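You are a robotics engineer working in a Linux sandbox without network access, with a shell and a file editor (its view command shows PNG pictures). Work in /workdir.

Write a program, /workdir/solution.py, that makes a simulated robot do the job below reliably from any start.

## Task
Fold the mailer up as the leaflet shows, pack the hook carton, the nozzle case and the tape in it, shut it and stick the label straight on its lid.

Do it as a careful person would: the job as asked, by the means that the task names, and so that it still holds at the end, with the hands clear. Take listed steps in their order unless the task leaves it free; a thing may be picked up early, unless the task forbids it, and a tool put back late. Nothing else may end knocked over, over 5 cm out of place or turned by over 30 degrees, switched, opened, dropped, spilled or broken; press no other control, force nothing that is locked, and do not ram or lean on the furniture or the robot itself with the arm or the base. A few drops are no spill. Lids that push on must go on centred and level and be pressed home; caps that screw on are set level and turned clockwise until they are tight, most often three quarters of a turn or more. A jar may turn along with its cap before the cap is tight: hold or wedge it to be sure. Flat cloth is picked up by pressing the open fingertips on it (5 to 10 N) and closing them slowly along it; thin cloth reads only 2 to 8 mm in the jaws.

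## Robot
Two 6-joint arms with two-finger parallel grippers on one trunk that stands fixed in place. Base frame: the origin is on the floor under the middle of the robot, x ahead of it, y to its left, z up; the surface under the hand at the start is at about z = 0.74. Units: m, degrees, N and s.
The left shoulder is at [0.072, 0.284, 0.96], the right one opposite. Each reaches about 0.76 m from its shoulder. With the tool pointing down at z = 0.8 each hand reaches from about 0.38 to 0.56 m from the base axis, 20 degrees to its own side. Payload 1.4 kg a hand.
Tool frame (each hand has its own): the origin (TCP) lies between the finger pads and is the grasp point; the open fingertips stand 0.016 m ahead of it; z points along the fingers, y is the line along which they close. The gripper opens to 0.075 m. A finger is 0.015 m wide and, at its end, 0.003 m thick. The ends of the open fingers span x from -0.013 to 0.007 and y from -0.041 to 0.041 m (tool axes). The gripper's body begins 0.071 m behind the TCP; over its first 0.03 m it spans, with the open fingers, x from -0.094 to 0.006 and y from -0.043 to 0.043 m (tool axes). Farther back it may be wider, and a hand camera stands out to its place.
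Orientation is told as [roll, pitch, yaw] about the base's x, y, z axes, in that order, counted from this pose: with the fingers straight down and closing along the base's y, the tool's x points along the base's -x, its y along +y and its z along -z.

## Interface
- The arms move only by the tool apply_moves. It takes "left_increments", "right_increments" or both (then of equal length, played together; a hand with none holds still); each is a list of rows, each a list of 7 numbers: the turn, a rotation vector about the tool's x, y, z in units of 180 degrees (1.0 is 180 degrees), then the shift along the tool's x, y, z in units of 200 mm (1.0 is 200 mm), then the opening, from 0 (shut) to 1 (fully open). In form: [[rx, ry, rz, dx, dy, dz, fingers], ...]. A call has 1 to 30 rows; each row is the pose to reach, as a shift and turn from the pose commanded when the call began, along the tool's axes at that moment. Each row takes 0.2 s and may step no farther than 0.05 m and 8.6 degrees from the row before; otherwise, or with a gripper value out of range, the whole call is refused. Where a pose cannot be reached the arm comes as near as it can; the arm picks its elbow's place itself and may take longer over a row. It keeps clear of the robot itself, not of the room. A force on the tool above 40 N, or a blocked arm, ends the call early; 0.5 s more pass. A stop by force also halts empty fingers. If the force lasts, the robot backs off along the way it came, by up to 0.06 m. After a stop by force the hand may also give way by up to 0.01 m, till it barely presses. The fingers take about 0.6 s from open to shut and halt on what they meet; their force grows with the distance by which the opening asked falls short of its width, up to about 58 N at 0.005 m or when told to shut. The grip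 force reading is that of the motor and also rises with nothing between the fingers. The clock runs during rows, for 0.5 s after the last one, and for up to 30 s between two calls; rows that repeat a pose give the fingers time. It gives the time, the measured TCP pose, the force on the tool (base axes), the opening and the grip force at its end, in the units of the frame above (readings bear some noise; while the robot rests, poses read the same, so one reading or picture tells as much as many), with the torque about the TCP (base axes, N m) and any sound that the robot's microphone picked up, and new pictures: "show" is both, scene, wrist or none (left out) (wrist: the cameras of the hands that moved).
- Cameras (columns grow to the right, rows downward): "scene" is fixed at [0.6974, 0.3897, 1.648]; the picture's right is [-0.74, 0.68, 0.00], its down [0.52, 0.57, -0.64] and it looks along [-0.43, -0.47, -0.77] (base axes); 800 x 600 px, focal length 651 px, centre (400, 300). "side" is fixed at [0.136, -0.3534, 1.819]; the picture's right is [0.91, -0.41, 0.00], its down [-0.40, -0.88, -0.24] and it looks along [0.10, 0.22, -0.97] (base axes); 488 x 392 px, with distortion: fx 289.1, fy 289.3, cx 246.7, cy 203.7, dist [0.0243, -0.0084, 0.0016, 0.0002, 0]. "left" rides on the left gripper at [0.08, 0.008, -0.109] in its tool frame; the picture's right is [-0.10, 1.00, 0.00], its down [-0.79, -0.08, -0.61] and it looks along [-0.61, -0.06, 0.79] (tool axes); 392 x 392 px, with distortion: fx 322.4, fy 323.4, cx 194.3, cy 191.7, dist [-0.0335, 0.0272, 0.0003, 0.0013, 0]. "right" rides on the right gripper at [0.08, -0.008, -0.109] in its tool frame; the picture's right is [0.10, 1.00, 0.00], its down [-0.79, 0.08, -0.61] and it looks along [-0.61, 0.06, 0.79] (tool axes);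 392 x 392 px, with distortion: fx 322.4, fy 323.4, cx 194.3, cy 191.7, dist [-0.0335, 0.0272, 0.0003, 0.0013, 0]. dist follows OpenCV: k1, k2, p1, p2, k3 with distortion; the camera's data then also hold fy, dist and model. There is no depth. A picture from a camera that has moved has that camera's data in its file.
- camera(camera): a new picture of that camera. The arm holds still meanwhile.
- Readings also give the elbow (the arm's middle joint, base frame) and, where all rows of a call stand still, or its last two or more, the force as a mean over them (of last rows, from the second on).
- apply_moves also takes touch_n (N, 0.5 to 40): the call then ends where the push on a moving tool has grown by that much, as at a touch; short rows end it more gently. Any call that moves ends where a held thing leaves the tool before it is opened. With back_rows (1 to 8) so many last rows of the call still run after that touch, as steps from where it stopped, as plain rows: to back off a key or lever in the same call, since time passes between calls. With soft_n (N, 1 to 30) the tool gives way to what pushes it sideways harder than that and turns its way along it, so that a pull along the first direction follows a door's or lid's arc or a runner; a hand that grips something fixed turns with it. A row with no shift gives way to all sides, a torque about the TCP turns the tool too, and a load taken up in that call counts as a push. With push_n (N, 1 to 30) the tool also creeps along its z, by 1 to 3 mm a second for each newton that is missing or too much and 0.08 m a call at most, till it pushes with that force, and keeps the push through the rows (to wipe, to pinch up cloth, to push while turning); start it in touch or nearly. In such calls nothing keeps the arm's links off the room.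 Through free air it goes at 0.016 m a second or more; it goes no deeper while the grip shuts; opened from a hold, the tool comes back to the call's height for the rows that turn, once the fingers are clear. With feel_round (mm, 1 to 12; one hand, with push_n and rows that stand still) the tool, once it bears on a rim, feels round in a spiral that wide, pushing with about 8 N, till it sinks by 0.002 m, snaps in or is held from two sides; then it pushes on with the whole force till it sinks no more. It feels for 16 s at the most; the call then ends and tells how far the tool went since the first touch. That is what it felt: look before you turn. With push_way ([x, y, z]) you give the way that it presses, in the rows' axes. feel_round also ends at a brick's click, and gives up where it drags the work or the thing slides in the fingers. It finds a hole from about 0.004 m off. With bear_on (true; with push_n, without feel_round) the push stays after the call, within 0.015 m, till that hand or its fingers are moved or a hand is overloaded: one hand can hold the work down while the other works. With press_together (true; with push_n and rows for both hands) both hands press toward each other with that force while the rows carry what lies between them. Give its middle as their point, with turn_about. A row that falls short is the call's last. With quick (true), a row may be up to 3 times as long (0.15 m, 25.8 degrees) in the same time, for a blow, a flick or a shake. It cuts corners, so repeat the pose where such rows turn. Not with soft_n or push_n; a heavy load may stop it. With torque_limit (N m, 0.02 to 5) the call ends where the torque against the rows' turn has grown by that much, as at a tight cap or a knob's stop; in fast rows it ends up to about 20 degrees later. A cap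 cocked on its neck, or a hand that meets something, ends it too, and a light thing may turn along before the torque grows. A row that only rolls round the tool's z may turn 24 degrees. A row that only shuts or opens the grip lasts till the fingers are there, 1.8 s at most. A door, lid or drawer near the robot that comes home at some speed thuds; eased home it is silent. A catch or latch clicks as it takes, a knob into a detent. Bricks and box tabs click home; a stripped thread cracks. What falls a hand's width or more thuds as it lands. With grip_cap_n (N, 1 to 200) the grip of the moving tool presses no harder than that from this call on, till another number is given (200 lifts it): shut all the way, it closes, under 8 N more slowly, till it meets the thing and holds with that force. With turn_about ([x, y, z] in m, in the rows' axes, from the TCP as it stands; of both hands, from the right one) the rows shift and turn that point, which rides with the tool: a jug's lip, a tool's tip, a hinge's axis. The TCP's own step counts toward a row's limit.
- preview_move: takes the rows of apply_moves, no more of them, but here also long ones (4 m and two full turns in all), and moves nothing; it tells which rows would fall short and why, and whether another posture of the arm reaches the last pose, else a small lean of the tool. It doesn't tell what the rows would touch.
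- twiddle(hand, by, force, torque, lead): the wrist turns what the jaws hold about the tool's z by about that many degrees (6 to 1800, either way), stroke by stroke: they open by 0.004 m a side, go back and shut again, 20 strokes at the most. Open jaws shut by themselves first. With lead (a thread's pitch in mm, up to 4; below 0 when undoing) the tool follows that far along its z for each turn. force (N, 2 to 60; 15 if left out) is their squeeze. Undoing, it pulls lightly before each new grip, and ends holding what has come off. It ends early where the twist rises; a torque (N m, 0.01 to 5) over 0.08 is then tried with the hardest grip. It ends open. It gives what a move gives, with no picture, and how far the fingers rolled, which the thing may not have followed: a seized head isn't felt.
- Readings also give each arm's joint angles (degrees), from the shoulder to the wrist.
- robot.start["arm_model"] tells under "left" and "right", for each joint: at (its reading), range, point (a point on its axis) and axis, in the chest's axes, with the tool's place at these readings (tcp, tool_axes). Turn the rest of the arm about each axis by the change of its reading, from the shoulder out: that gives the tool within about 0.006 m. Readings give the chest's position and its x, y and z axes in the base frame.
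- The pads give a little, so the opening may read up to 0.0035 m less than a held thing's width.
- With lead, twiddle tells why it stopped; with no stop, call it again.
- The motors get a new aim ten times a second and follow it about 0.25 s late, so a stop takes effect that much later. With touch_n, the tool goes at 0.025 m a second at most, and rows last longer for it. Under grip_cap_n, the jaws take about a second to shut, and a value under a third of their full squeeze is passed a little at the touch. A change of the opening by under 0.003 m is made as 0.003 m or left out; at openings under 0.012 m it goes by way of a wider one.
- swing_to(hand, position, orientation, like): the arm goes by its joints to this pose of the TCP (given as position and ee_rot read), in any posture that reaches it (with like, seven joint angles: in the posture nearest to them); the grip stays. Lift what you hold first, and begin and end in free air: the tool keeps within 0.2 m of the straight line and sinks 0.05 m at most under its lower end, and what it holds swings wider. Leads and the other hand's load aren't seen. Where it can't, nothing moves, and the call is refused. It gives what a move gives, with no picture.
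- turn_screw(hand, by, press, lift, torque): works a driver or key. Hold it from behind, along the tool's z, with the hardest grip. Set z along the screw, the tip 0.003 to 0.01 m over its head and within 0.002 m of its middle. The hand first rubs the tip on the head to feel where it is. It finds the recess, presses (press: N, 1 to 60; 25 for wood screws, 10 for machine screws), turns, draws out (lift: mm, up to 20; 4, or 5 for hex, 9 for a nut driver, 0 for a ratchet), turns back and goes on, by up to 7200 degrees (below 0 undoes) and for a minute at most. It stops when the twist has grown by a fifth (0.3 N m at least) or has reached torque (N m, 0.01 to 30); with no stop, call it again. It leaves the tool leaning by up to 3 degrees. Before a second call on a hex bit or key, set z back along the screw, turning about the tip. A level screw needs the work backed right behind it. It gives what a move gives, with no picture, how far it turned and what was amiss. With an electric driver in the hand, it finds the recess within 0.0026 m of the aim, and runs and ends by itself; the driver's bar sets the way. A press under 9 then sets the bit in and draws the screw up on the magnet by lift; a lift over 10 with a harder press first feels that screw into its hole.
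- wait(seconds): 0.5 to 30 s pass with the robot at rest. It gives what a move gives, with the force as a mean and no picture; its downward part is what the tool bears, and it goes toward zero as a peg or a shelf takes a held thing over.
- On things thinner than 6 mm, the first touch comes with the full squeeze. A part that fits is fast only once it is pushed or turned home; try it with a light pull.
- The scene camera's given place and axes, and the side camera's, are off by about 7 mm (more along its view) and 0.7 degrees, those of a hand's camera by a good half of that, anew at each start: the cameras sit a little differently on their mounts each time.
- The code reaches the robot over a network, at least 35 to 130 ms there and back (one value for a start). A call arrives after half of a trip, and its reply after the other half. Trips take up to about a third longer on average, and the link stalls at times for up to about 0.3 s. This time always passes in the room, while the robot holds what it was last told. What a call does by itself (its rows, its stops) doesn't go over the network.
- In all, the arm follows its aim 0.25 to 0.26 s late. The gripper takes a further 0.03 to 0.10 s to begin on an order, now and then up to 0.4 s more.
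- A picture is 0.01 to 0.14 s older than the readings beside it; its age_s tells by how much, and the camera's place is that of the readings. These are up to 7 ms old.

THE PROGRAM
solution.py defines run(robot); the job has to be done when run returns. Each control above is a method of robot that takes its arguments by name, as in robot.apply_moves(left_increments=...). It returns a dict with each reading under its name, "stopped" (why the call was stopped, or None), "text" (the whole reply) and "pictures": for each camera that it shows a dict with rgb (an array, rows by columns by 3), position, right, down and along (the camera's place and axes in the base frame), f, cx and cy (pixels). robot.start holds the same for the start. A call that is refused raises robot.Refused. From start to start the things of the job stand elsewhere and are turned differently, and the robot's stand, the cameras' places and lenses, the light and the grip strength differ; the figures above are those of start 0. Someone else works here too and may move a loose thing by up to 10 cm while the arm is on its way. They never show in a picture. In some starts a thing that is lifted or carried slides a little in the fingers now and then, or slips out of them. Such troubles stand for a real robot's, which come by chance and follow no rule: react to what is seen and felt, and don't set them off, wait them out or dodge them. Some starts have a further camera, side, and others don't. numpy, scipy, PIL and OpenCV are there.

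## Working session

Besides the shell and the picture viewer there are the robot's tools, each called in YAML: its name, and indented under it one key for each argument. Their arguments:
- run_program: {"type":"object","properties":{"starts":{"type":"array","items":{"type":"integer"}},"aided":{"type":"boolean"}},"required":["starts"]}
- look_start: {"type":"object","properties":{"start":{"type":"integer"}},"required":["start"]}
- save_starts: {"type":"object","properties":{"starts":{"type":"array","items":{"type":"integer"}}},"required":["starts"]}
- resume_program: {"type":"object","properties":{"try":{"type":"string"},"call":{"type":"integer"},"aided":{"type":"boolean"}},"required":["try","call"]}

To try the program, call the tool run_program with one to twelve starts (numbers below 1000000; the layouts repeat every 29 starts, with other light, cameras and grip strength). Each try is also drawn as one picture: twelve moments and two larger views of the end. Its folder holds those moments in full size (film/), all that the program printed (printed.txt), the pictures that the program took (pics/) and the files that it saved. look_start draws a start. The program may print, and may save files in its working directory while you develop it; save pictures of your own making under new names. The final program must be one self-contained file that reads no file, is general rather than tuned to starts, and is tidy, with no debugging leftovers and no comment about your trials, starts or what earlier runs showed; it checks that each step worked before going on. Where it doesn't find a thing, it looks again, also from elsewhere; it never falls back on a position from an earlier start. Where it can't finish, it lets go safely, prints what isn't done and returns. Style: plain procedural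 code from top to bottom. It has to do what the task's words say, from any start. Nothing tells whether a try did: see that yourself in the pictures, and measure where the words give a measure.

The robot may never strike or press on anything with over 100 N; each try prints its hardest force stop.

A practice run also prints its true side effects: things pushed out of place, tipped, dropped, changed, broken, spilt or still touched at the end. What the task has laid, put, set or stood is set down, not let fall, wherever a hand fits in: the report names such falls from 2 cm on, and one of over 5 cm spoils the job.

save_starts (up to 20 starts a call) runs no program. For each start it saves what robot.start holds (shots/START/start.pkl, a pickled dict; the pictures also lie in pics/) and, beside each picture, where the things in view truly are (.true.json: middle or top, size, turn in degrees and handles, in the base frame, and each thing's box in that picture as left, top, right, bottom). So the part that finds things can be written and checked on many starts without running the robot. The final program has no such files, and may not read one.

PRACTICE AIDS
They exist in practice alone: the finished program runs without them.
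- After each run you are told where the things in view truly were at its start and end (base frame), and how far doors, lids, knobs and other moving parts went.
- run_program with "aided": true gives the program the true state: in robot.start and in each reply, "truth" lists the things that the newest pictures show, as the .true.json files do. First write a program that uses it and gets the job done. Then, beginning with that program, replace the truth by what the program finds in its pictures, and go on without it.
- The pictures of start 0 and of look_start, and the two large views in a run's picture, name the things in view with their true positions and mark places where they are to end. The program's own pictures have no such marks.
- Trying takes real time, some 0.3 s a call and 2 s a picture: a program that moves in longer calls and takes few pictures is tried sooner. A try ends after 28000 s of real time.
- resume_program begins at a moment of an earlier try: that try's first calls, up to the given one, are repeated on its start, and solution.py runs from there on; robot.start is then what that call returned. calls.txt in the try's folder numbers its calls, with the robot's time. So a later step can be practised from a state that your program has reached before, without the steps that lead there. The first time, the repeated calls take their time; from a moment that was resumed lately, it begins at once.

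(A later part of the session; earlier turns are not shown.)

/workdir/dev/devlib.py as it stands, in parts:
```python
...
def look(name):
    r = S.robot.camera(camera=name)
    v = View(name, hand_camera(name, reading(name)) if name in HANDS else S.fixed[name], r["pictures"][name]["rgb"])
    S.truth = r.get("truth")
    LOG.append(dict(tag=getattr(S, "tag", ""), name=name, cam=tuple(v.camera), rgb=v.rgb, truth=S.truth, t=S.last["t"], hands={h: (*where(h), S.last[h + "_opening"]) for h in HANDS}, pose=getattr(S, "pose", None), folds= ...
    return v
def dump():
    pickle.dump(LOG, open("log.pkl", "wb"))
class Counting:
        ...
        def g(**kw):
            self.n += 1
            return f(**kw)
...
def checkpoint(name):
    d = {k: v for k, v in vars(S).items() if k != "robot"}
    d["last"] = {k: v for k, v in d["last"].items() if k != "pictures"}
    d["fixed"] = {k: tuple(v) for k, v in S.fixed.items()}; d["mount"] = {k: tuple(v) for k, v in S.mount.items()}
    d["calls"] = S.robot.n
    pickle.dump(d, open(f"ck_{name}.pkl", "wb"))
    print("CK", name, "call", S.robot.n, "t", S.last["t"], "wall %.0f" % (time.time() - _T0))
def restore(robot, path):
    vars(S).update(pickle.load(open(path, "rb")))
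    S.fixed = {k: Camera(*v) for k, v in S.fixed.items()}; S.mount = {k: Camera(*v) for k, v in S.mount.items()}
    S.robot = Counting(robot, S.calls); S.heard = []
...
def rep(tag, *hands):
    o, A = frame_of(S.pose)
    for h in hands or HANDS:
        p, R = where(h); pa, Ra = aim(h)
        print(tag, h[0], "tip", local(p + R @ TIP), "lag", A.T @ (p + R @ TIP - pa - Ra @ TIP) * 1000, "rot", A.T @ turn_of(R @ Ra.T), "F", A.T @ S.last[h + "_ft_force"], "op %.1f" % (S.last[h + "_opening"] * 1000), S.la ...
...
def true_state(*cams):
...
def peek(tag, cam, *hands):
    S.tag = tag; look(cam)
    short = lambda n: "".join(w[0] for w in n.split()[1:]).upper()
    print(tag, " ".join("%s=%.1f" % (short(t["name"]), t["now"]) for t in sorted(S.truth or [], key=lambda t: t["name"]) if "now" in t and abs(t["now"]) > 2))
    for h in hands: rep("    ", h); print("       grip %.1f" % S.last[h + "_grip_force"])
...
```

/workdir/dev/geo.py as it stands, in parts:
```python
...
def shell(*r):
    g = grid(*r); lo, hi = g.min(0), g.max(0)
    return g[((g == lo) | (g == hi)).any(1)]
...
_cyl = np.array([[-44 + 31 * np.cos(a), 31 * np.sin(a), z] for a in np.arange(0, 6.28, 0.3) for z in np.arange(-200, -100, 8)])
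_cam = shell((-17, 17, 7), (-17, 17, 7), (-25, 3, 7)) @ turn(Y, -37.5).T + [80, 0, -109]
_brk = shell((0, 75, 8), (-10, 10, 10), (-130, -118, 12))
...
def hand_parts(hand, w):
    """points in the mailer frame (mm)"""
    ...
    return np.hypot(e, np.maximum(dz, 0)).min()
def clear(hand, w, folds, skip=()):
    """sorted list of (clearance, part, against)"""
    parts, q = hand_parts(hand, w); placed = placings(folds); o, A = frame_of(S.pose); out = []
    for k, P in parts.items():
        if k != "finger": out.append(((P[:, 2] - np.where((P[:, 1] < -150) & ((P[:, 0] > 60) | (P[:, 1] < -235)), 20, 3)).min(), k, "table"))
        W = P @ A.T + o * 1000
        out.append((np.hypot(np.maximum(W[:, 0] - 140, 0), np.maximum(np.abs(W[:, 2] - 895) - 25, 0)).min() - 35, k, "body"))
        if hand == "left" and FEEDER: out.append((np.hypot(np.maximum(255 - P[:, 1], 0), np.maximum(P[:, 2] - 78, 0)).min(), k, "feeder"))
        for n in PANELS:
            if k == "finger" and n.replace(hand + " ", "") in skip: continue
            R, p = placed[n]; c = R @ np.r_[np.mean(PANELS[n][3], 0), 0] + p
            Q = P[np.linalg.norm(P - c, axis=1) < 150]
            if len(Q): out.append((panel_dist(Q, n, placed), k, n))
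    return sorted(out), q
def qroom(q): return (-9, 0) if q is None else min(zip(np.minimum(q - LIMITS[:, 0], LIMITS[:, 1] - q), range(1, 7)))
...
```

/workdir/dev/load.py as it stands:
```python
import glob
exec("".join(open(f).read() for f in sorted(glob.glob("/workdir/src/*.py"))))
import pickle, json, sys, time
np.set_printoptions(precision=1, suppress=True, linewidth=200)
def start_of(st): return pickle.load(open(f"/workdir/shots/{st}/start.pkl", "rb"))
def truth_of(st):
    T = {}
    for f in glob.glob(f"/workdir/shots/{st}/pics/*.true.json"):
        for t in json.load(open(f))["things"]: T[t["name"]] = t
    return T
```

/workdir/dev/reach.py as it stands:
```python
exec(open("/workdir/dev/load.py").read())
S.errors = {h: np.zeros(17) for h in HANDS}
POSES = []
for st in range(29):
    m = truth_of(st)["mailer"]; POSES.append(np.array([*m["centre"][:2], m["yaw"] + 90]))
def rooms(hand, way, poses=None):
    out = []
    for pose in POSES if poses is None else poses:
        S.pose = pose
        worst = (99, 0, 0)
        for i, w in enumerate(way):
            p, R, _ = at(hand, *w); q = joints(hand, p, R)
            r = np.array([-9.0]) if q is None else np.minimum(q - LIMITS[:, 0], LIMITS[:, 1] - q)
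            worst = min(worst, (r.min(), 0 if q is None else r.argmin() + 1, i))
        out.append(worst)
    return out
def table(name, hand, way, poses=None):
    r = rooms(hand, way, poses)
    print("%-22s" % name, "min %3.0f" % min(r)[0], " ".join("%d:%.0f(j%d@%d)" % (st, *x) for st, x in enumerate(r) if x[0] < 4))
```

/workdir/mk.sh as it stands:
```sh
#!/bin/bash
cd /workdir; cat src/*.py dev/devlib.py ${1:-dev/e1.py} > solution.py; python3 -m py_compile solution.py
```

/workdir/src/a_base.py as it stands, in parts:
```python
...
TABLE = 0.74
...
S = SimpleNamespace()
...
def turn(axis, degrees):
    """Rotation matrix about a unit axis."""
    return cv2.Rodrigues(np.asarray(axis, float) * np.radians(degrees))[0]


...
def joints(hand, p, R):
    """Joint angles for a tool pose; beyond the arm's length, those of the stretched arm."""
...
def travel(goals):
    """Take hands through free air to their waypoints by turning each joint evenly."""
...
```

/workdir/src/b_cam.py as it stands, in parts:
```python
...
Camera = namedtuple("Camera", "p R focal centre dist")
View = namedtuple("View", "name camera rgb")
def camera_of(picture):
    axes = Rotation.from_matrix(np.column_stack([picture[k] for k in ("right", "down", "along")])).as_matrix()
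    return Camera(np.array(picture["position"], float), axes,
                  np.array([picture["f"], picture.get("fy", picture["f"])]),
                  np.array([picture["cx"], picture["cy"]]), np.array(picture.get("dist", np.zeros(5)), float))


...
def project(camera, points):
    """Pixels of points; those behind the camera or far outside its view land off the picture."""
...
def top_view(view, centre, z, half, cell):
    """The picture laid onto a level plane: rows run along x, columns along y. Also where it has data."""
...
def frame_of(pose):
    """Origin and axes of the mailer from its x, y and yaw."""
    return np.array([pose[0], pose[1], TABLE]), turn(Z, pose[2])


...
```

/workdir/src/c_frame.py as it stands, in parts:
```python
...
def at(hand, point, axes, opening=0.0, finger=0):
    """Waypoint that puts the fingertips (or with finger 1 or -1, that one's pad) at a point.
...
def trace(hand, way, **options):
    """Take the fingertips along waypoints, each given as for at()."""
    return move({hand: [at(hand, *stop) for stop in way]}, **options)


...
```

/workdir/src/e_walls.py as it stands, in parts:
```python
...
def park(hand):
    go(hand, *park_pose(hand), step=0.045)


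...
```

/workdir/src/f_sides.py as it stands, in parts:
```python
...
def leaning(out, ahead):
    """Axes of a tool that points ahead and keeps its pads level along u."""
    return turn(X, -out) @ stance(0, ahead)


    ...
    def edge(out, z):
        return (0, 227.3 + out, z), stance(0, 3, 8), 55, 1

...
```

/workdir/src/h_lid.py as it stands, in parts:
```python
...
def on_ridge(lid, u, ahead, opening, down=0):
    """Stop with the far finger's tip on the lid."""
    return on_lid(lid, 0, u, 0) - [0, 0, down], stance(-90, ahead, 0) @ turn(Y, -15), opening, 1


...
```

View /workdir/v/a.png

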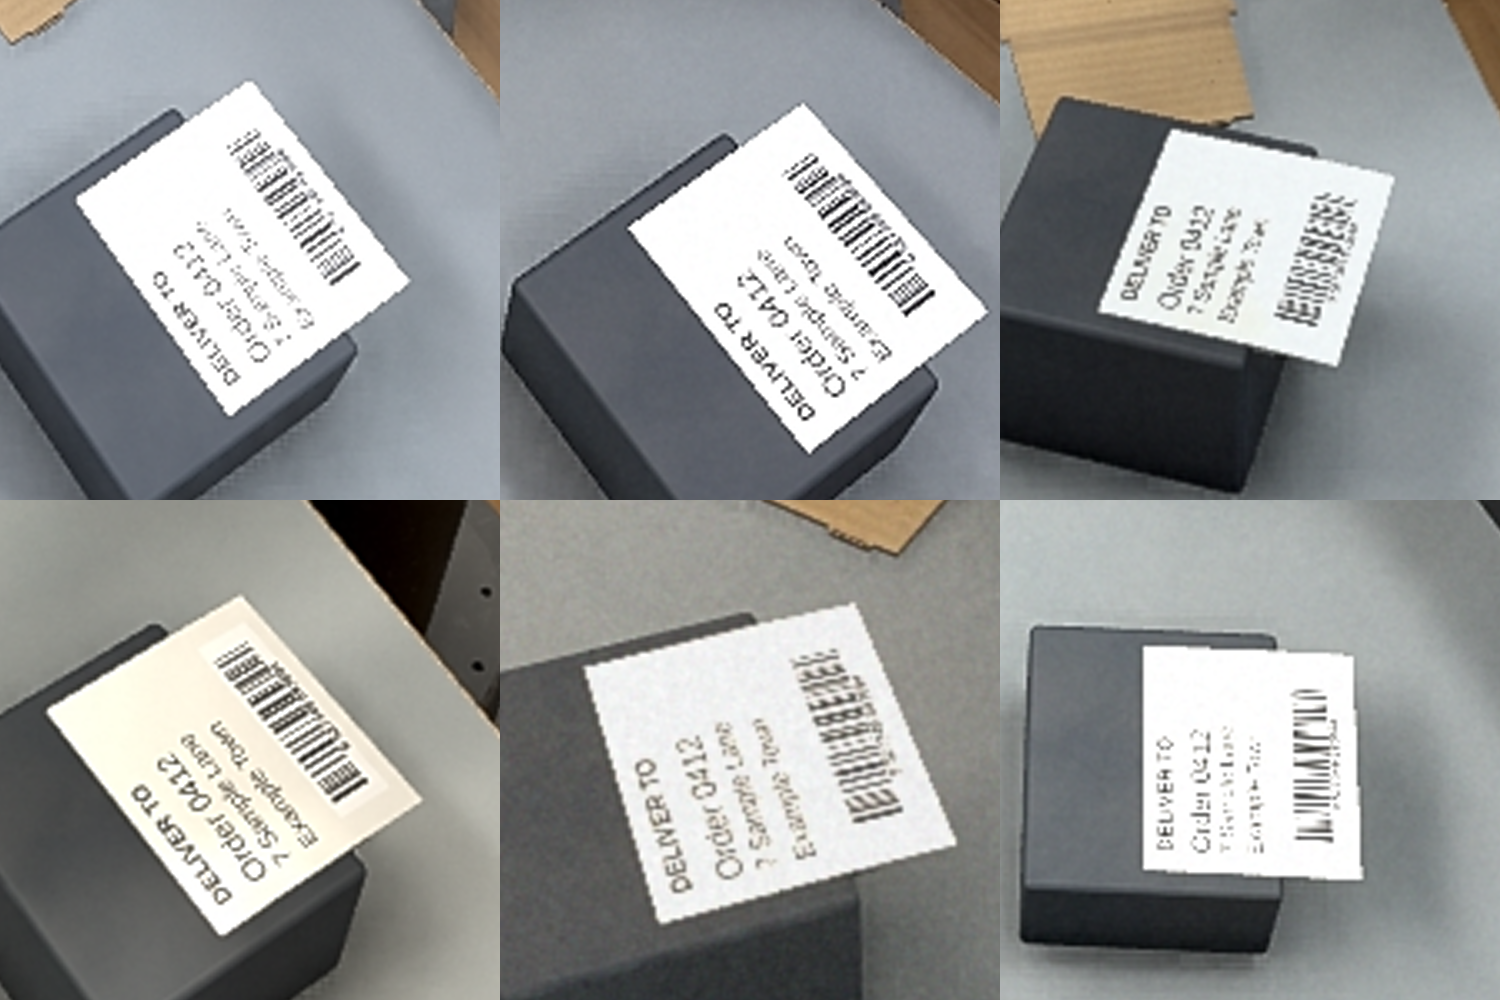

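```bash
cd /workdir && cat > dev/t12.py <<'EOF'
exec(open("/workdir/dev/geo.py").read())
LAB = [(np.array(truth_of(s)["label"]["centre"]), truth_of(s)["label"]["yaw"] + 90) for s in range(29)]
def axes_of(beta, sigma, flip):
    # z along the label (ahead), jaws vertical; slanted so that it comes from the left; then tipped down about v
    R = np.column_stack([Y, Z, X]) @ turn(Z, flip)
    return turn(Y, beta) @ turn(Z, -sigma) @ R
def body(w):
    parts, q = hand_parts("left", w); o, A = frame_of(S.pose); c = []
    for k, P in parts.items():
        W = P @ A.T + o * 1000
        c.append(np.hypot(np.maximum(W[:, 0] - 140, 0), np.maximum(np.abs(W[:, 2] - 895) - 25, 0)).min() - 35 + np.maximum(np.abs(W[:, 1]).min() - 250, 0))
    return min(c)
for flip in (0, 180):
  for beta in (15, 25, 35, 45, 55):
    row = []
    for sigma in (-75, -60, -45, -30, 0, 30, 45, 60, 75):
        A = axes_of(beta, sigma, flip); rs = []
        for c, yaw in LAB:
            S.pose = np.r_[c[:2], yaw]
            rs.append(min(qroom(joints("left", *at("left", np.array([-33, 0, 75.]) + d, A)[:2]))[0] for d in (0 * X, -30 * A[:, 2], 50 * Z)))
        S.pose = np.array([0.42, -0.03, 0]); w = (np.array([-33, 0, 72.]), A, 0)
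        row.append("%4.0f %2d/%3.0f %3.0f" % (min(rs), (np.array(rs) < 3).sum(), qroom(joints("left", *at("left", *w)[:2]))[0], body(w)))
    print(flip, beta, " |".join(row))
EOF
python3 dev/t12.py
```

```text
0 15  -49 28/-61  33 | -57 15/-54  15 |-163 15/-42  -0 |-155 22/-13 -11 |-160 29/ 24 -27 |-153 28/  4 -35 |-146 28/ -8 -24 | -90 27/-16  -1 | -67 29/-18  29
0 25  -42 16/-58  34 | -43 12/-48  18 | -68 12/-32   4 |-161 15/  3  12 |-155 25/ 32  -5 |-152 26/ 23 -24 |-146 27/  7 -15 | -60 29/ -4   4 | -66 29/-10  33
0 35  -37 14/-55  34 | -26  7/-43  20 | -42  8/-27  11 | -93 13/  5  27 | -44 19/ 40  17 |-106 25/ 38   1 |-113 27/ 23   2 | -61 29/  9  15 | -65 29/ -2  39
0 45  -34 12/-53  35 | -10  2/-40  24 |  -6  4/-24  19 | -15 10/ -1  33 | -36 18/ 49  38 | -62 24/ 43  35 | -62 27/ 35  27 | -59 29/ 23  31 | -64 29/  7  47
0 55  -34 10/-52  35 |   0  2/-38  27 |  -1  4/-24  27 |  -7  6/-11  38 | -30 13/ 58  64 | -62 23/ 49  65 | -62 26/ 40  59 | -61 29/ 35  53 | -63 29/ 15  59
180 15  -75 26/-62   1 |-159 28/-56 -12 |-164 28/-40 -18 |-162 29/-34  -6 |-162 19/  2 -34 |-161  7/ -8  -7 | -52 14/-11  23 | -59 20/ -9  57 | -65 28/ -5  79
180 25  -66 29/-61   5 |-154 27/-52  -6 |-158 25/-25   6 |-141 24/-51   3 |-129 12/ -9 -14 |-148  3/  9   1 | -42  8/  2  28 | -54 16/ -0  59 | -62 26/ -0  79
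180 35  -60 29/-60  10 |-111 27/-49   3 |-140 24/-38  31 |-113 19/-62  19 | -17 10/-15  16 | -34  1/  5  16 | -36  6/  8  36 | -50 14/  9  65 | -60 26/  5  88
180 45  -60 27/-59  15 | -60 23/-46  14 | -61 23/-50  47 | -60 16/-54  41 | -10  5/-18  36 |  -8  1/  0  39 | -33  6/  4  50 | -47 14/  4  71 | -58 26/ -1  96
180 55  -62 26/-58  22 | -60 21/-47  27 | -62 18/-61  52 | -50  8/-47  68 |  -4  2/-18  63 |  -0  1/ -3  67 | -32  5/ -0  68 | -45 14/ -1  80 | -56 26/ -8  97
```

```bash
cd /workdir && cat >> dev/t12.py <<'EOF'
EOF
python3 - <<'EOF'
s = open("/workdir/dev/t12.py").read().split("for flip in")[0]
open("/workdir/dev/t12.py", "w").write(s)
exec(s)
print("lay")
for pose in ((0.42, -0.03, 0), (0.42, 0.03, 0), (0.45, 0, 0), (0.42, -0.03, -12), (0.42, -0.03, 12)):
    S.pose = np.array(pose)
    for beta in (25, 35, 45):
        print(pose, beta, *["%d:%3.0f j%d b%3.0f |" % (sg, *qroom(joints("left", *at("left", np.array([-33, 0, 72.]), axes_of(beta, sg, 180))[:2])), body((np.array([-33, 0, 72.]), axes_of(beta, sg, 180), 0))) for sg in (15, 25, 35, 45)])
print("pick")
for i, (c, yaw) in enumerate(LAB):
    S.pose = np.r_[c[:2], yaw]; out = []
    for sg in (15, 25, 35, 45):
        for beta in range(20, 71, 5):
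            A = axes_of(beta, sg, 180)
            r = min(qroom(joints("left", *at("left", np.array([-33, 0, 75.]) + d, A)[:2])) for d in (0 * X, -30 * A[:, 2], 40 * Z))
            if r[0] > 4: break
        out.append("%d: b%d %3.0f j%d" % (sg, beta, *r))
    print(i, c[:2] * 1000, yaw, *out, sep=" | ")
EOF
```

```text
lay
(0.42, -0.03, 0) 25 15:  4 j6 b-14 | 25:  9 j6 b -5 | 35:  6 j4 b  9 | 45:  2 j4 b 28 |
(0.42, -0.03, 0) 35 15: -2 j6 b 10 | 25:  3 j6 b 13 | 35:  6 j6 b 22 | 45:  8 j6 b 36 |
(0.42, -0.03, 0) 45 15: -6 j6 b 43 | 25: -2 j6 b 38 | 35:  2 j6 b 42 | 45:  4 j6 b 50 |
(0.42, 0.03, 0) 25 15:  8 j6 b-22 | 25:  3 j4 b-12 | 35: -3 j4 b  2 | 45: -4 j4 b 22 |
(0.42, 0.03, 0) 35 15:  3 j6 b  2 | 25:  8 j6 b  6 | 35: 11 j6 b 16 | 45: 12 j4 b 33 |
(0.42, 0.03, 0) 45 15: -0 j6 b 36 | 25:  4 j6 b 33 | 35:  8 j6 b 37 | 45: 10 j6 b 48 |
(0.45, 0, 0) 25 15:  8 j6 b  8 | 25: 12 j6 b 17 | 35:  7 j4 b 32 | 45:  5 j4 b 52 |
(0.45, 0, 0) 35 15:  3 j6 b 30 | 25:  7 j6 b 36 | 35: 10 j6 b 46 | 45: 12 j6 b 61 |
(0.45, 0, 0) 45 15: -1 j6 b 63 | 25:  4 j6 b 61 | 35:  6 j6 b 66 | 45:  8 j6 b 76 |
(0.42, -0.03, -12) 25 15: 14 j6 b  0 | 25: 11 j4 b 15 | 35:  9 j4 b 35 | 45:  9 j4 b 57 |
(0.42, -0.03, -12) 35 15: 10 j6 b 22 | 25: 13 j6 b 33 | 35: 16 j6 b 49 | 45: 17 j6 b 67 |
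(0.42, -0.03, -12) 45 15:  7 j6 b 55 | 25: 11 j6 b 60 | 35: 13 j6 b 69 | 45: 15 j6 b 83 |
(0.42, -0.03, 12) 25 15: -9 j6 b-18 | 25: -1 j6 b-17 | 35:  4 j6 b-10 | 45:  0 j4 b  4 |
(0.42, -0.03, 12) 35 15:-17 j6 b  9 | 25: -9 j6 b  0 | 35: -3 j6 b  3 | 45:  0 j6 b 12 |
(0.42, -0.03, 12) 45 15:-22 j6 b 33 | 25:-14 j6 b 27 | 35: -9 j6 b 21 | 45: -6 j6 b 25 |
pick
0 | [340. 284.] | -8.0 | 15: b40   6 j3 | 25: b20   8 j3 | 35: b20  14 j5 | 45: b20  13 j5
1 | [423. 315.] | -27.0 | 15: b20  18 j5 | 25: b20  16 j5 | 35: b20  17 j5 | 45: b30   4 j4
2 | [363. 265.] | -17.0 | 15: b20   6 j3 | 25: b20  16 j5 | 35: b20  14 j5 | 45: b20  14 j5
3 | [387. 372.] | -30.0 | 15: b20  18 j5 | 25: b20  14 j4 | 35: b30   5 j4 | 45: b70  -6 j4
4 | [286. 362.] | 11.0 | 15: b45   4 j3 | 25: b20  12 j3 | 35: b20  16 j5 | 45: b20  19 j5
5 | [369. 402.] | -9.0 | 15: b20  17 j5 | 25: b20  16 j5 | 35: b20  18 j5 | 45: b25   6 j4
6 | [386. 368.] | -26.0 | 15: b20  17 j5 | 25: b20  19 j5 | 35: b25   8 j4 | 45: b70  -1 j4
7 | [419. 359.] | 4.0 | 15: b25   9 j3 | 25: b20  18 j3 | 35: b20  16 j5 | 45: b20  12 j5
8 | [407. 303.] | 14.0 | 15: b45   5 j3 | 25: b40   5 j3 | 35: b30   8 j3 | 45: b20   5 j4
9 | [523. 370.] | -2.0 | 15: b20  25 j4 | 25: b20  28 j5 | 35: b20  19 j5 | 45: b20  12 j5
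10 | [461. 259.] | -11.0 | 15: b20   8 j4 | 25: b20  22 j4 | 35: b20  19 j5 | 45: b20  12 j5
11 | [305. 425.] | -2.0 | 15: b20  17 j5 | 25: b20  19 j5 | 35: b20  16 j4 | 45: b25   6 j4
12 | [334. 300.] | 25.0 | 15: b65   7 j3 | 25: b65   7 j3 | 35: b60   6 j3 | 45: b50   5 j3
13 | [415. 241.] | 1.0 | 15: b40   5 j3 | 25: b30   4 j3 | 35: b25  11 j4 | 45: b20  14 j4
14 | [444. 428.] | 3.0 | 15: b20  26 j3 | 25: b20  20 j5 | 35: b20  14 j5 | 45: b20  12 j5
15 | [442. 261.] | -3.0 | 15: b25   6 j3 | 25: b25  14 j3 | 35: b20  18 j4 | 45: b20  15 j5
16 | [538. 352.] | 7.0 | 15: b20  12 j4 | 25: b20  21 j4 | 35: b20  29 j5 | 45: b20  19 j5
17 | [444. 465.] | -21.0 | 15: b20  17 j5 | 25: b20  10 j4 | 35: b70 -20 j4 | 45: b70 -31 j4
18 | [450. 412.] | 6.0 | 15: b20  17 j4 | 25: b20  24 j5 | 35: b20  16 j5 | 45: b20  12 j5
19 | [382. 388.] | -8.0 | 15: b20  18 j5 | 25: b20  16 j5 | 35: b20  16 j5 | 45: b20   8 j4
20 | [330. 310.] | -11.0 | 15: b20   7 j3 | 25: b20  16 j5 | 35: b20  16 j5 | 45: b20  18 j5
21 | [331. 307.] | -32.0 | 15: b20  18 j5 | 25: b20  21 j5 | 35: b20  11 j4 | 45: b30   5 j4
22 | [414. 471.] | -5.0 | 15: b20  18 j5 | 25: b20  16 j5 | 35: b20  16 j5 | 45: b70  -5 j4
23 | [335. 407.] | 19.0 | 15: b40   5 j3 | 25: b20   5 j3 | 35: b20  14 j5 | 45: b20  12 j5
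24 | [428. 386.] | -24.0 | 15: b20  17 j5 | 25: b20  17 j5 | 35: b25   7 j4 | 45: b70 -11 j4
25 | [370. 380.] | -7.0 | 15: b20  18 j5 | 25: b20  16 j5 | 35: b20  16 j5 | 45: b20  11 j4
26 | [461. 378.] | 15.0 | 15: b25  10 j4 | 25: b20   5 j4 | 35: b20  17 j4 | 45: b20  17 j5
27 | [332. 389.] | -7.0 | 15: b20  17 j5 | 25: b20  17 j5 | 35: b20  19 j5 | 45: b20   7 j4
28 | [349. 374.] | 2.0 | 15: b20   7 j3 | 25: b20  16 j5 | 35: b20  14 j5 | 45: b20  15 j5
```

```bash
cd /workdir && cat > src/i_label.py <<'EOF'
# ---------------------------------------------------------------- the label

def label_axes(dip, slant):
    """Axes of the left tool with its jaws over and under the label's near edge.

    The hand slants in from the left, and the plane between its jaws dips toward the label's far edge.
    """
    return turn(Y, dip) @ turn(Z, -slant) @ np.column_stack([-Y, -Z, X])
EOF
cat > dev/e3.py <<'EOF'
def lab(tag, *cams):
    S.tag = tag
    for c in cams: look(c)
    T = {t["name"]: t for t in S.truth or []}
    t = T.get("label"); f = T.get("label feeder")
    print(tag, t and (t["centre"], t["size"], t["yaw"], t["tilt"], t["foot_top_z"]), f and f["centre"])
def run(robot):
    restore(robot, "/workdir/runs/102_start28/ck_n.pkl")
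    hand = "right"
    trace(hand, [on_ridge(90, 203, 5, 45, 8)], step=0.008)
    trace(hand, [on_ridge(90, 203, 5, 45, -50)], step=0.045); peek("fast", "scene")
    park("right")
    T = true_state()[3]; g = S.gauge; c = np.array(T["label"]["centre"]); m = np.array([0.42, -0.03, 0])
    c = m + np.r_[g[:2], 0] + turn(Z, g[2]) @ (c - m)
    S.box = S.pose; S.pose = np.r_[c[:2], T["label"]["yaw"] + 90 + g[2]]
    A = label_axes(25, 30); hand = "left"
    travel({hand: at(hand, (-75, 20, 150), A, 40)})
    trace(hand, [((-65, 15, 85), A, 40)]); lab("near", "left", "scene"); rep("", hand)
    trace(hand, [((-55, 0, 75), A, 40), ((-33, 0, 75), A, 40)], step=0.01); lab("in", "left", "scene"); rep("", hand)
    checkpoint("o")
    trace(hand, [((-33, 0, 75), A, 0)], rest=3); lab("shut", "left", "scene"); rep("", hand)
    for u, z in ((-33, 85), (-31, 100), (-28, 120), (-28, 150), (-28, 190)):
        trace(hand, [((u, 0, z), A, 0)], step=0.008); lab("z %d" % z, "left", "scene"); rep("", hand)
    checkpoint("p")
    dump()
EOF
./mk.sh dev/e3.py; python3 - <<'EOF'
exec(open("/workdir/dev/t12.py").read())
print(axes_of(25, 30, 180).round(2), label_axes(25, 30).round(2), label_axes(25, 30) @ [80, 8, -125])
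EOF
```

```text
[[-0.5 -0.4  0.8]
 [-0.9 -0.  -0.5]
 [ 0.2 -0.9 -0.4]] [[-0.5 -0.4  0.8]
 [-0.9  0.  -0.5]
 [ 0.2 -0.9 -0.4]] [-137.7   -6.8   55.4]
```

resume_program:
  try: "102_start28"
  call: 451
  aided: true

```text
start 28: the program ran to its end; ended at 578 s after 11 calls; force stops 0; side effects: none; picture: runs/103_start28/film.png
truly, at the start (base frame, m): mailer middle [0.33, 0.002, 0.741], turned -86.0 degrees; hook carton middle [0.574, -0.285, 0.752], turned -83.0 degrees; mailer inside top [0.334, 0.002, 0.743], turned -86.0 degrees; nozzle case middle [0.494, -0.289, 0.752], turned -93.0 degrees; tape middle [0.414, -0.293, 0.752], turned 93.0 degrees; label middle [0.349, 0.374, 0.815], turned -88.0 degrees; mailer left outer wall middle [0.321, 0.127, 0.741], turned to -0.0 degrees (shut 90.0, open 0.0); mailer left wall top middle [0.319, 0.163, 0.741], turned to 0.0 degrees (shut 90.0, open 0.0); mailer left back ear middle [0.407, 0.121, 0.741], turned to 0.0 degrees (shut 90.0, open 0.0); mailer left front ear middle [0.237, 0.109, 0.741], turned to -0.0 degrees (shut 90.0, open 0.0); mailer left inner wall middle [0.316, 0.198, 0.741], turned to 0.0 degrees (shut 90.0, open 0.0); mailer back wall middle [0.416, 0.007, 0.741], turned to -0.0 degrees (shut 90.0, open 0.0); mailer front wall middle [0.244, -0.004, 0.741], turned to 0.0 degrees (shut 90.0, open 0.0); mailer left lid wing middle [0.494, 0.119, 0.741], turned to 0.0 degrees (shut 90.0, open 0.0); mailer lid middle [0.501, 0.013, 0.741], turned to -0.0 degrees (shut 90.0, open 0.0); mailer right outer wall middle [0.338, -0.124, 0.741], turned to -0.0 degrees (shut 90.0, open 0.0)
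truly, at the end (base frame, m): label middle [0.349, 0.374, 0.815], turned -88.0 degrees; label feeder middle [0.386, 0.375, 0.777], turned -88.0 degrees; order tray middle [0.494, -0.289, 0.746], turned -87.0 degrees; mailer right wall top middle [0.425, -0.119, 0.807], turned to 81.6 degrees (shut 90.0, open 0.0); mailer right outer wall middle [0.425, -0.122, 0.774], turned to 89.6 degrees (shut 90.0, open 0.0); mailer right inner wall middle [0.425, -0.115, 0.776], turned to 97.7 degrees (shut 90.0, open 0.0); mailer left wall top middle [0.42, 0.062, 0.807], turned to 79.9 degrees (shut 90.0, open 0.0); mailer left outer wall middle [0.42, 0.065, 0.774], turned to 89.7 degrees (shut 90.0, open 0.0); mailer left lid wing middle [0.422, 0.054, 0.78], turned to 89.1 degrees (shut 90.0, open 0.0); mailer front wall middle [0.368, -0.03, 0.774], turned to 89.3 degrees (shut 90.0, open 0.0); mailer lid middle [0.423, -0.029, 0.804], turned to 91.3 degrees (shut 90.0, open 0.0); mailer back wall middle [0.476, -0.027, 0.774], turned to 91.0 degrees (shut 90.0, open 0.0)
truly, parts that move: mailer left outer wall turns from 90 (shut) to 0 (open) degrees: -0 at the start, -0 to 89.7 on the way, 89.7 at the end; mailer left wall top turns from 90 (shut) to 0 (open) degrees: 0 at the start, 0 to 79.9 on the way, 79.9 at the end; mailer left back ear turns from 90 (shut) to 0 (open) degrees: 0 at the start, 0 to 0 on the way, 0 at the end; mailer left front ear turns from 90 (shut) to 0 (open) degrees: -0 at the start, -0 to -0 on the way, -0 at the end; mailer left inner wall turns from 90 (shut) to 0 (open) degrees: 0 at the start, 0 to 0 on the way, 0 at the end; mailer back wall turns from 90 (shut) to 0 (open) degrees: -0 at the start, -0 to 91.2 on the way, 91 at the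 end; mailer front wall turns from 90 (shut) to 0 (open) degrees: 0 at the start, 0 to 89.5 on the way, 89.3 at the end; mailer left lid wing turns from 90 (shut) to 0 (open) degrees: 0 at the start, 0 to 89.1 on the way, 89.1 at the end
fast BW=91.0 FW=89.3 LLW=89.1 LWT=79.9 L=91.3 RFE=89.5 RIW=97.7 RLW=89.1 ROW=89.6 RWT=81.6 TF=88.3
near ([0.349, 0.374, 0.815], [0.1, 0.091, 0.0], -88.0, 0, [0.814, 0.816]) [0.386, 0.375, 0.777]
 l tip [-65.5  14.2  88.2] lag [-0.5 -0.8  3.2] rot [ 0.1  0.6 -0.3] F [-1.4  0.1  2.7] op 40.2 
STOP out of reach
SHORT out of reach ["left hand out of reach, approached as far as the arm can: row 1 (row 1: the arm would meet the robot's body; short by 0.007 m and 0.0 degrees)"]
```

```bash
cd /workdir && python3 - <<'EOF'
import pickle, cv2, numpy as np
L = pickle.load(open("runs/103_start28/log.pkl", "rb"))
print([(e["tag"], e["name"]) for e in L])
a = L[-1]["rgb"][..., ::-1]; b = L[-2]["rgb"][..., ::-1]; c = L[2]["rgb"][..., ::-1]
cv2.imwrite("v/a.png", np.hstack([a, cv2.resize(b, (600, 600))]))
EOF
```

```text
[('fast', 'scene'), ('fast', 'scene'), ('fast', 'side'), ('near', 'left'), ('near', 'scene')]
```

View /workdir/v/a.png

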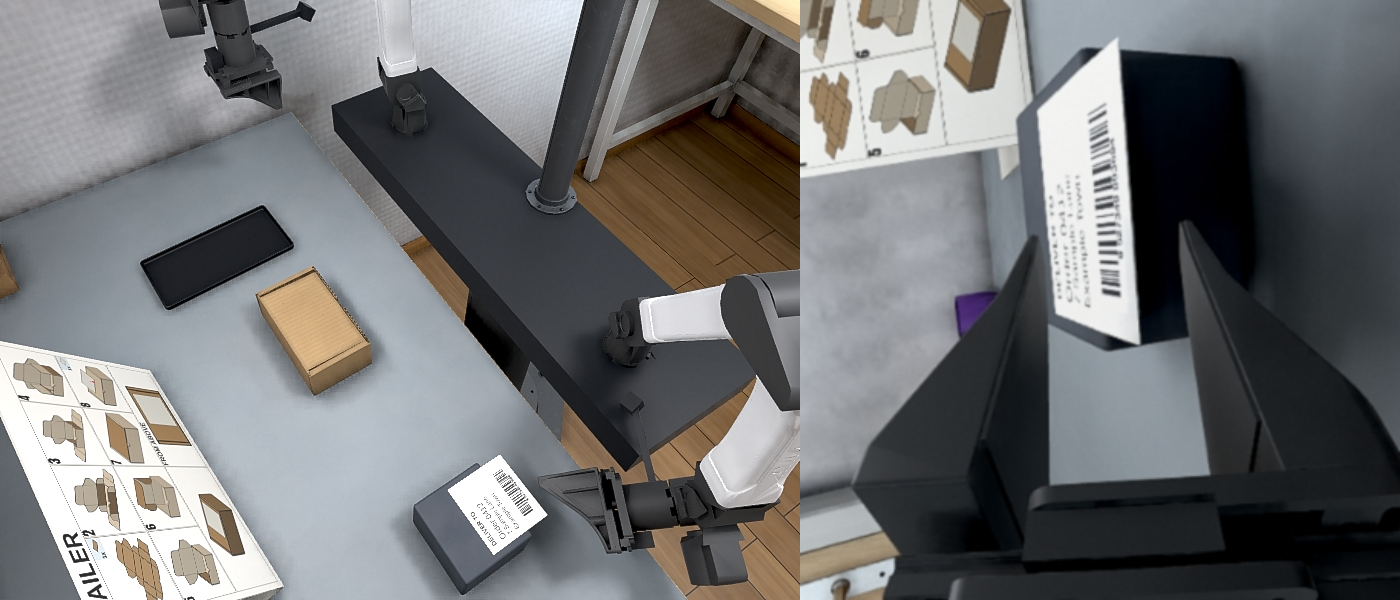

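```bash
cd /workdir && python3 - <<'EOF'
exec(open("/workdir/dev/load.py").read())
L = pickle.load(open("runs/103_start28/log.pkl", "rb"))
cam = Camera(*L[-1]["cam"])
def ray(cam, px): return cam.R @ np.r_[(np.array(px) - cam.centre) / cam.focal, 1]
for z in (0.90, 0.92, 0.94):
    print(z, [((cam.p + ray(cam, px) * (z - cam.p[2]) / ray(cam, px)[2]) * 1000).round() for px in ((333, 107), (432, 68), (640, 455), (755, 380))])
for z in (0.85, 0.87, 0.89): print(z, [((cam.p + ray(cam, px) * (z - cam.p[2]) / ray(cam, px)[2]) * 1000).round() for px in ((334, 132), (627, 470))])
p, R, _ = L[-1]["hands"]["left"]; c = p + R @ [0.08, 0.008, -0.109]; print(c, project(cam, c))
im = L[-1]["rgb"][330:600, 500:800, ::-1]; im = np.clip((im / 255.) ** 0.5 * 255, 0, 255).astype(np.uint8)
lf = L[-1]["rgb"][340:600, 0:300, ::-1]
cv2.imwrite("v/a.png", np.hstack([cv2.resize(im, (800, 720), interpolation=cv2.INTER_CUBIC), cv2.resize(lf, (830, 720), interpolation=cv2.INTER_CUBIC)]))
EOF
```

```text
0.9 [array([ 182., -372.,  900.]), array([ -44., -376.,  900.]), array([173., 437., 900.]), array([-35., 440., 900.])]
0.92 [array([ 192., -348.,  920.]), array([ -28., -352.,  920.]), array([184., 439., 920.]), array([-19., 442., 920.])]
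0.94 [array([ 203., -324.,  940.]), array([ -11., -328.,  940.]), array([194., 442., 940.]), array([ -2., 445., 940.])]
0.85 [array([ 190., -363.,  850.]), array([175., 437., 850.])]
0.87 [array([ 199., -341.,  870.]), array([185., 439., 870.])]
0.89 [array([ 209., -319.,  890.]), array([195., 442., 890.])]
[0.1 0.4 0.9] [623.6 406.9]
```

View /workdir/v/a.png

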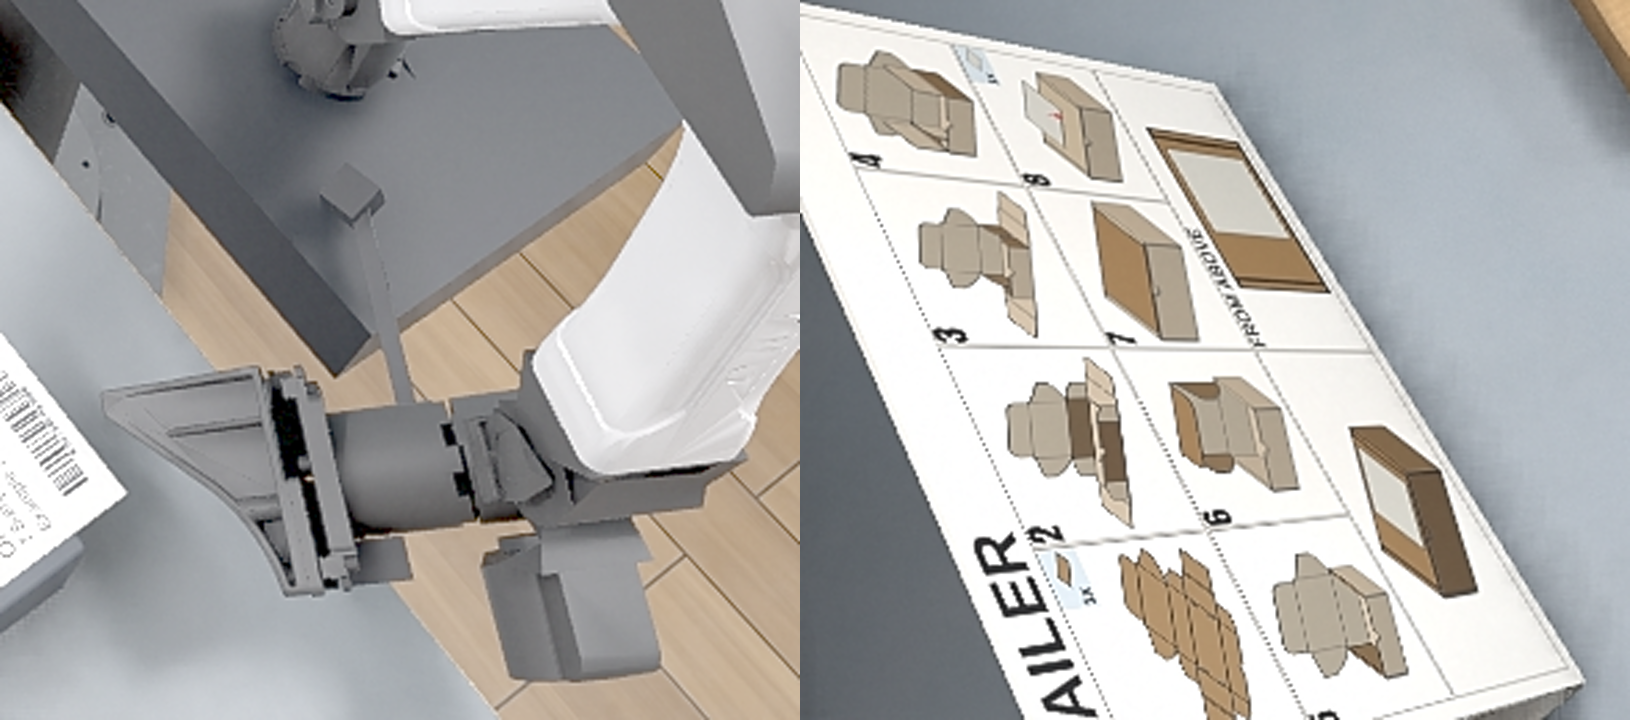

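```bash
cd /workdir && python3 - <<'EOF'
exec(open("/workdir/dev/load.py").read())
ims = []
for st in (28, 0, 3, 7, 12, 21, 5, 9):
    T = truth_of(st); s = start_of(st)
    names = [n for n in T if "leaf" in n or "instr" in n]
    m = T["mailer"]; yaw = m["yaw"] + 90
    name = "scene"
    v = View(name, camera_of(s["pictures"][name]), s["pictures"][name]["rgb"])
    c = np.array(m["centre"][:2]) + turn(Z, yaw)[:2, 0] * 0.45
    im, _ = top_view(v, c, TABLE + 0.001, 0.24, 0.0012)
    ims.append(np.uint8(im[::-1, ::-1, ::-1]))
    print(st, names, im.shape)
cv2.imwrite("v/a.png", np.vstack([np.hstack(ims[:4]), np.hstack(ims[4:])]))
EOF
```

```text
28 [] (401, 401, 3)
0 [] (401, 401, 3)
3 [] (401, 401, 3)
7 [] (401, 401, 3)
12 [] (401, 401, 3)
21 [] (401, 401, 3)
5 [] (401, 401, 3)
9 [] (401, 401, 3)
```

View /workdir/v/a.png

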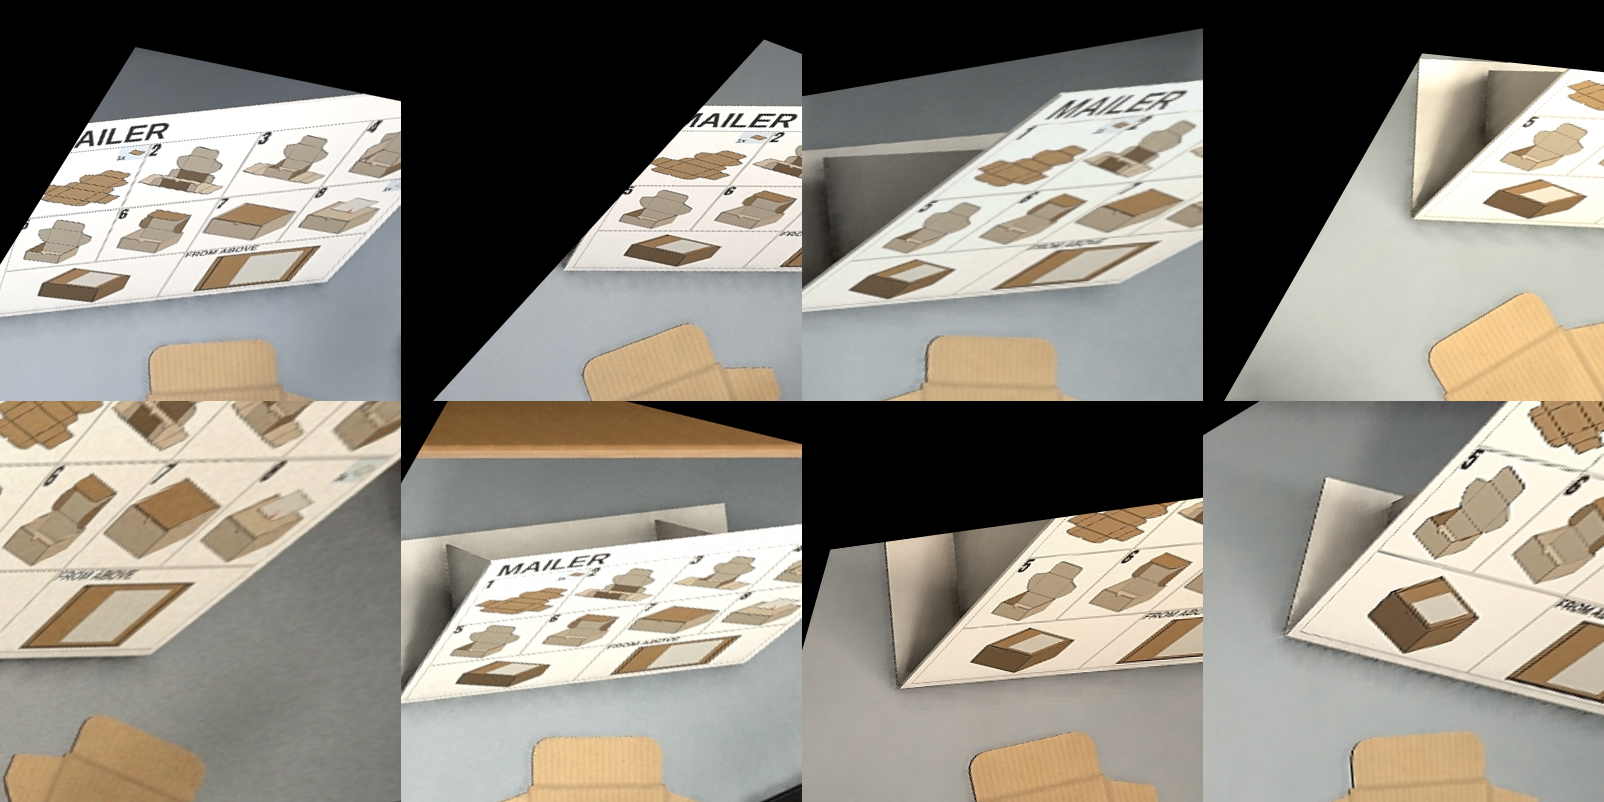

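```bash
cd /workdir && python3 - <<'EOF'
s = open("/workdir/dev/geo.py").read()
s = s.replace("np.hypot(np.maximum(W[:, 0] - 140, 0), np.maximum(np.abs(W[:, 2] - 895) - 25, 0)).min() - 35", "body_dist(W).min() - 15")
s = s.replace("def clear(", "def body_dist(W): return np.linalg.norm(np.maximum(np.abs(W - [0, 0, 820]) - [150, 432, 30], 0), axis=1)\ndef clear(")
s = s.replace("_cam = shell((-17, 17, 7), (-17, 17, 7), (-25, 3, 7))", "_cam = shell((-13, 13, 7), (-13, 13, 7), (-22, 2, 7))")
open("/workdir/dev/geo.py", "w").write(s)
s = open("/workdir/dev/t12.py").read()
s = s[:s.index("def axes_of")] + '''
def body(w, hand="left"):
    parts, q = hand_parts(hand, w); o, A = frame_of(S.pose)
    return min((body_dist(P @ A.T + o * 1000).min(), k) for k, P in parts.items())
'''
open("/workdir/dev/t12.py", "w").write(s)
exec(s)
S.pose = np.array([0.357, 0.374, 2]); A = label_axes(25, 30)
print("stop case", body((np.array([-65, 15, 85.]), A, 40)), body((np.array([-60, 7, 80.]), A, 40)))
S.pose = np.array([0.39, -0.02, 0]); print("side case", body(((-26, 90, 82), leaning(0, 48), 26), "right"), body((np.array([-14, 90, 48]) - 60 * leaning(0, 48)[:, 2], leaning(0, 48), 26), "right"))
for i, (c, yaw) in enumerate(LAB):
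    S.pose = np.r_[c[:2], yaw]; out = []
    for sg in (15, 30, 45, 60):
        for beta in range(25, 81, 5):
            A = label_axes(beta, sg); W = [(np.array([-33, 0, 75.]) + d, A, 30) for d in (0 * X, [-22, 0, 2], [-22, 0, 50], 50 * Z)]
            r = min(qroom(joints("left", *at("left", *w)[:2])) for w in W)
            if r[0] > 4:
                b = min(body(w) for w in W[:2])
                if b[0] > 25: break
        out.append("%d: b%d %3.0f j%d %3.0f %s" % (sg, beta, *r, *b))
    print(i, c[:2] * 1000, yaw, *out, sep=" | ")
EOF
```

```text
stop case (np.float64(24.988998627725444), 'cam') (np.float64(21.918809876319507), 'cam')
side case (np.float64(44.624298720026275), 'cam') (np.float64(12.035609191382662), 'cam')
0 | [340. 284.] | -8.0 | 15: b40   4 j3  26 house | 30: b40  20 j3  27 arm | 45: b30  20 j5  29 cam | 60: b30  16 j4  31 cam
1 | [423. 315.] | -27.0 | 15: b25  23 j5  66 cam | 30: b25  20 j5  78 cam | 45: b30   4 j4 106 cam | 60: b80 -22 j4 106 cam
2 | [363. 265.] | -17.0 | 15: b35  10 j3  31 arm | 30: b25  19 j5  25 cam | 45: b25  17 j5  31 cam | 60: b25   5 j4  44 cam
3 | [387. 372.] | -30.0 | 15: b25  23 j5  36 cam | 30: b25   8 j4  56 cam | 45: b80  -8 j4  56 cam | 60: b80 -28 j4  56 cam
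4 | [286. 362.] | 11.0 | 15: b80  24 j3  25 house | 30: b80  32 j3  16 house | 45: b80  27 j4  16 house | 60: b80  17 j4  16 house
5 | [369. 402.] | -9.0 | 15: b30  27 j5  37 cam | 30: b25  21 j5  26 cam | 45: b25   6 j4  37 cam | 60: b80 -11 j4  37 cam
6 | [386. 368.] | -26.0 | 15: b25  22 j5  33 cam | 30: b25  16 j4  44 cam | 45: b80  -4 j4  44 cam | 60: b80 -22 j4  44 cam
7 | [419. 359.] | 4.0 | 15: b30  11 j3  28 arm | 30: b25  23 j3  42 arm | 45: b25  15 j5  61 cam | 60: b25  13 j5  66 cam
8 | [407. 303.] | 14.0 | 15: b50   7 j3  66 arm | 30: b40   7 j3  34 arm | 45: b25  11 j3  29 arm | 60: b25  11 j5  49 cam
9 | [523. 370.] | -2.0 | 15: b25  34 j3 107 arm | 30: b25  27 j5 147 arm | 45: b25  16 j5 163 cam | 60: b30   4 j4 181 cam
10 | [461. 259.] | -11.0 | 15: b25  16 j3  68 arm | 30: b25  28 j5 101 cam | 45: b25  16 j5 109 cam | 60: b25  12 j5 126 cam
11 | [305. 425.] | -2.0 | 15: b55  35 j3  25 house | 30: b30  27 j5  26 cam | 45: b30   8 j4  31 cam | 60: b80  -4 j4  31 cam
12 | [334. 300.] | 25.0 | 15: b70   8 j3  32 house | 30: b75  12 j3  26 house | 45: b75  16 j3  30 house | 60: b80  28 j3   8 arm
13 | [415. 241.] | 1.0 | 15: b45   7 j3  66 arm | 30: b30   7 j3  43 arm | 45: b25  17 j3  56 arm | 60: b25  11 j5  65 cam
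14 | [444. 428.] | 3.0 | 15: b25  27 j3  65 arm | 30: b25  21 j5  83 cam | 45: b25  16 j5  84 cam | 60: b80 -13 j4  84 cam
15 | [442. 261.] | -3.0 | 15: b30   8 j3  56 arm | 30: b25  16 j3  61 arm | 45: b25  19 j5  84 cam | 60: b25  10 j5  95 cam
16 | [538. 352.] | 7.0 | 15: b25  22 j4  98 arm | 30: b25  35 j4 119 arm | 45: b25  23 j5 157 arm | 60: b25  11 j5 180 cam
17 | [444. 465.] | -21.0 | 15: b25  22 j5  95 cam | 30: b35   6 j4 140 cam | 45: b80 -34 j4 140 cam | 60: b80 -44 j4 140 cam
18 | [450. 412.] | 6.0 | 15: b25  21 j3  53 arm | 30: b25  24 j5  88 arm | 45: b25  15 j5  90 cam | 60: b25   6 j4  97 cam
19 | [382. 388.] | -8.0 | 15: b25  23 j5  31 cam | 30: b25  20 j5  32 cam | 45: b25  12 j4  36 cam | 60: b80  -9 j4  36 cam
20 | [330. 310.] | -11.0 | 15: b45  15 j3  28 house | 30: b40  30 j3  31 house | 45: b30  24 j5  27 cam | 60: b30   6 j4  28 cam
21 | [331. 307.] | -32.0 | 15: b35  32 j5  34 cam | 30: b30  22 j4  31 cam | 45: b35   6 j4  54 cam | 60: b80  -7 j4  54 cam
22 | [414. 471.] | -5.0 | 15: b25  23 j5  58 cam | 30: b25  20 j5  66 cam | 45: b80 -10 j4  66 cam | 60: b80 -41 j4  66 cam
23 | [335. 407.] | 19.0 | 15: b55  14 j3  30 house | 30: b55  25 j3  30 house | 45: b55  35 j5  30 house | 60: b35  21 j5  28 cam
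24 | [428. 386.] | -24.0 | 15: b25  22 j5  70 cam | 30: b25  18 j4  81 cam | 45: b80 -14 j4  81 cam | 60: b80 -43 j4  81 cam
25 | [370. 380.] | -7.0 | 15: b30  25 j3  29 arm | 30: b25  20 j5  26 cam | 45: b25  15 j4  29 cam | 60: b80  -5 j4  29 cam
26 | [461. 378.] | 15.0 | 15: b25   5 j4  42 arm | 30: b25  20 j3  52 arm | 45: b25  21 j5  81 arm | 60: b25  10 j5 101 cam
27 | [332. 389.] | -7.0 | 15: b45  30 j3  27 house | 30: b30  26 j5  28 cam | 45: b30  12 j4  28 cam | 60: b80  -3 j4  28 cam
28 | [349. 374.] | 2.0 | 15: b40  14 j3  29 house | 30: b35  28 j5  32 arm | 45: b30  21 j5  30 cam | 60: b30   6 j4  29 cam
```

```bash
cd /workdir && python3 - <<'EOF'
s = open("dev/e3.py").read()
s = s.replace('''    trace(hand, [on_ridge(90, 203, 5, 45, 8)], step=0.008)
    trace(hand, [on_ridge(90, 203, 5, 45, -50)], step=0.045); peek("fast", "scene")
''', '').replace("label_axes(25, 30)", "label_axes(38, 35)").replace("(-75, 20, 150)", "(-60, 10, 150)").replace("(-65, 15, 85)", "(-58, 5, 85)").replace("(-55, 0, 75)", "(-53, 0, 77)")
open("dev/e3.py", "w").write(s)
EOF
./mk.sh dev/e3.py
```

```text
(no output)
```

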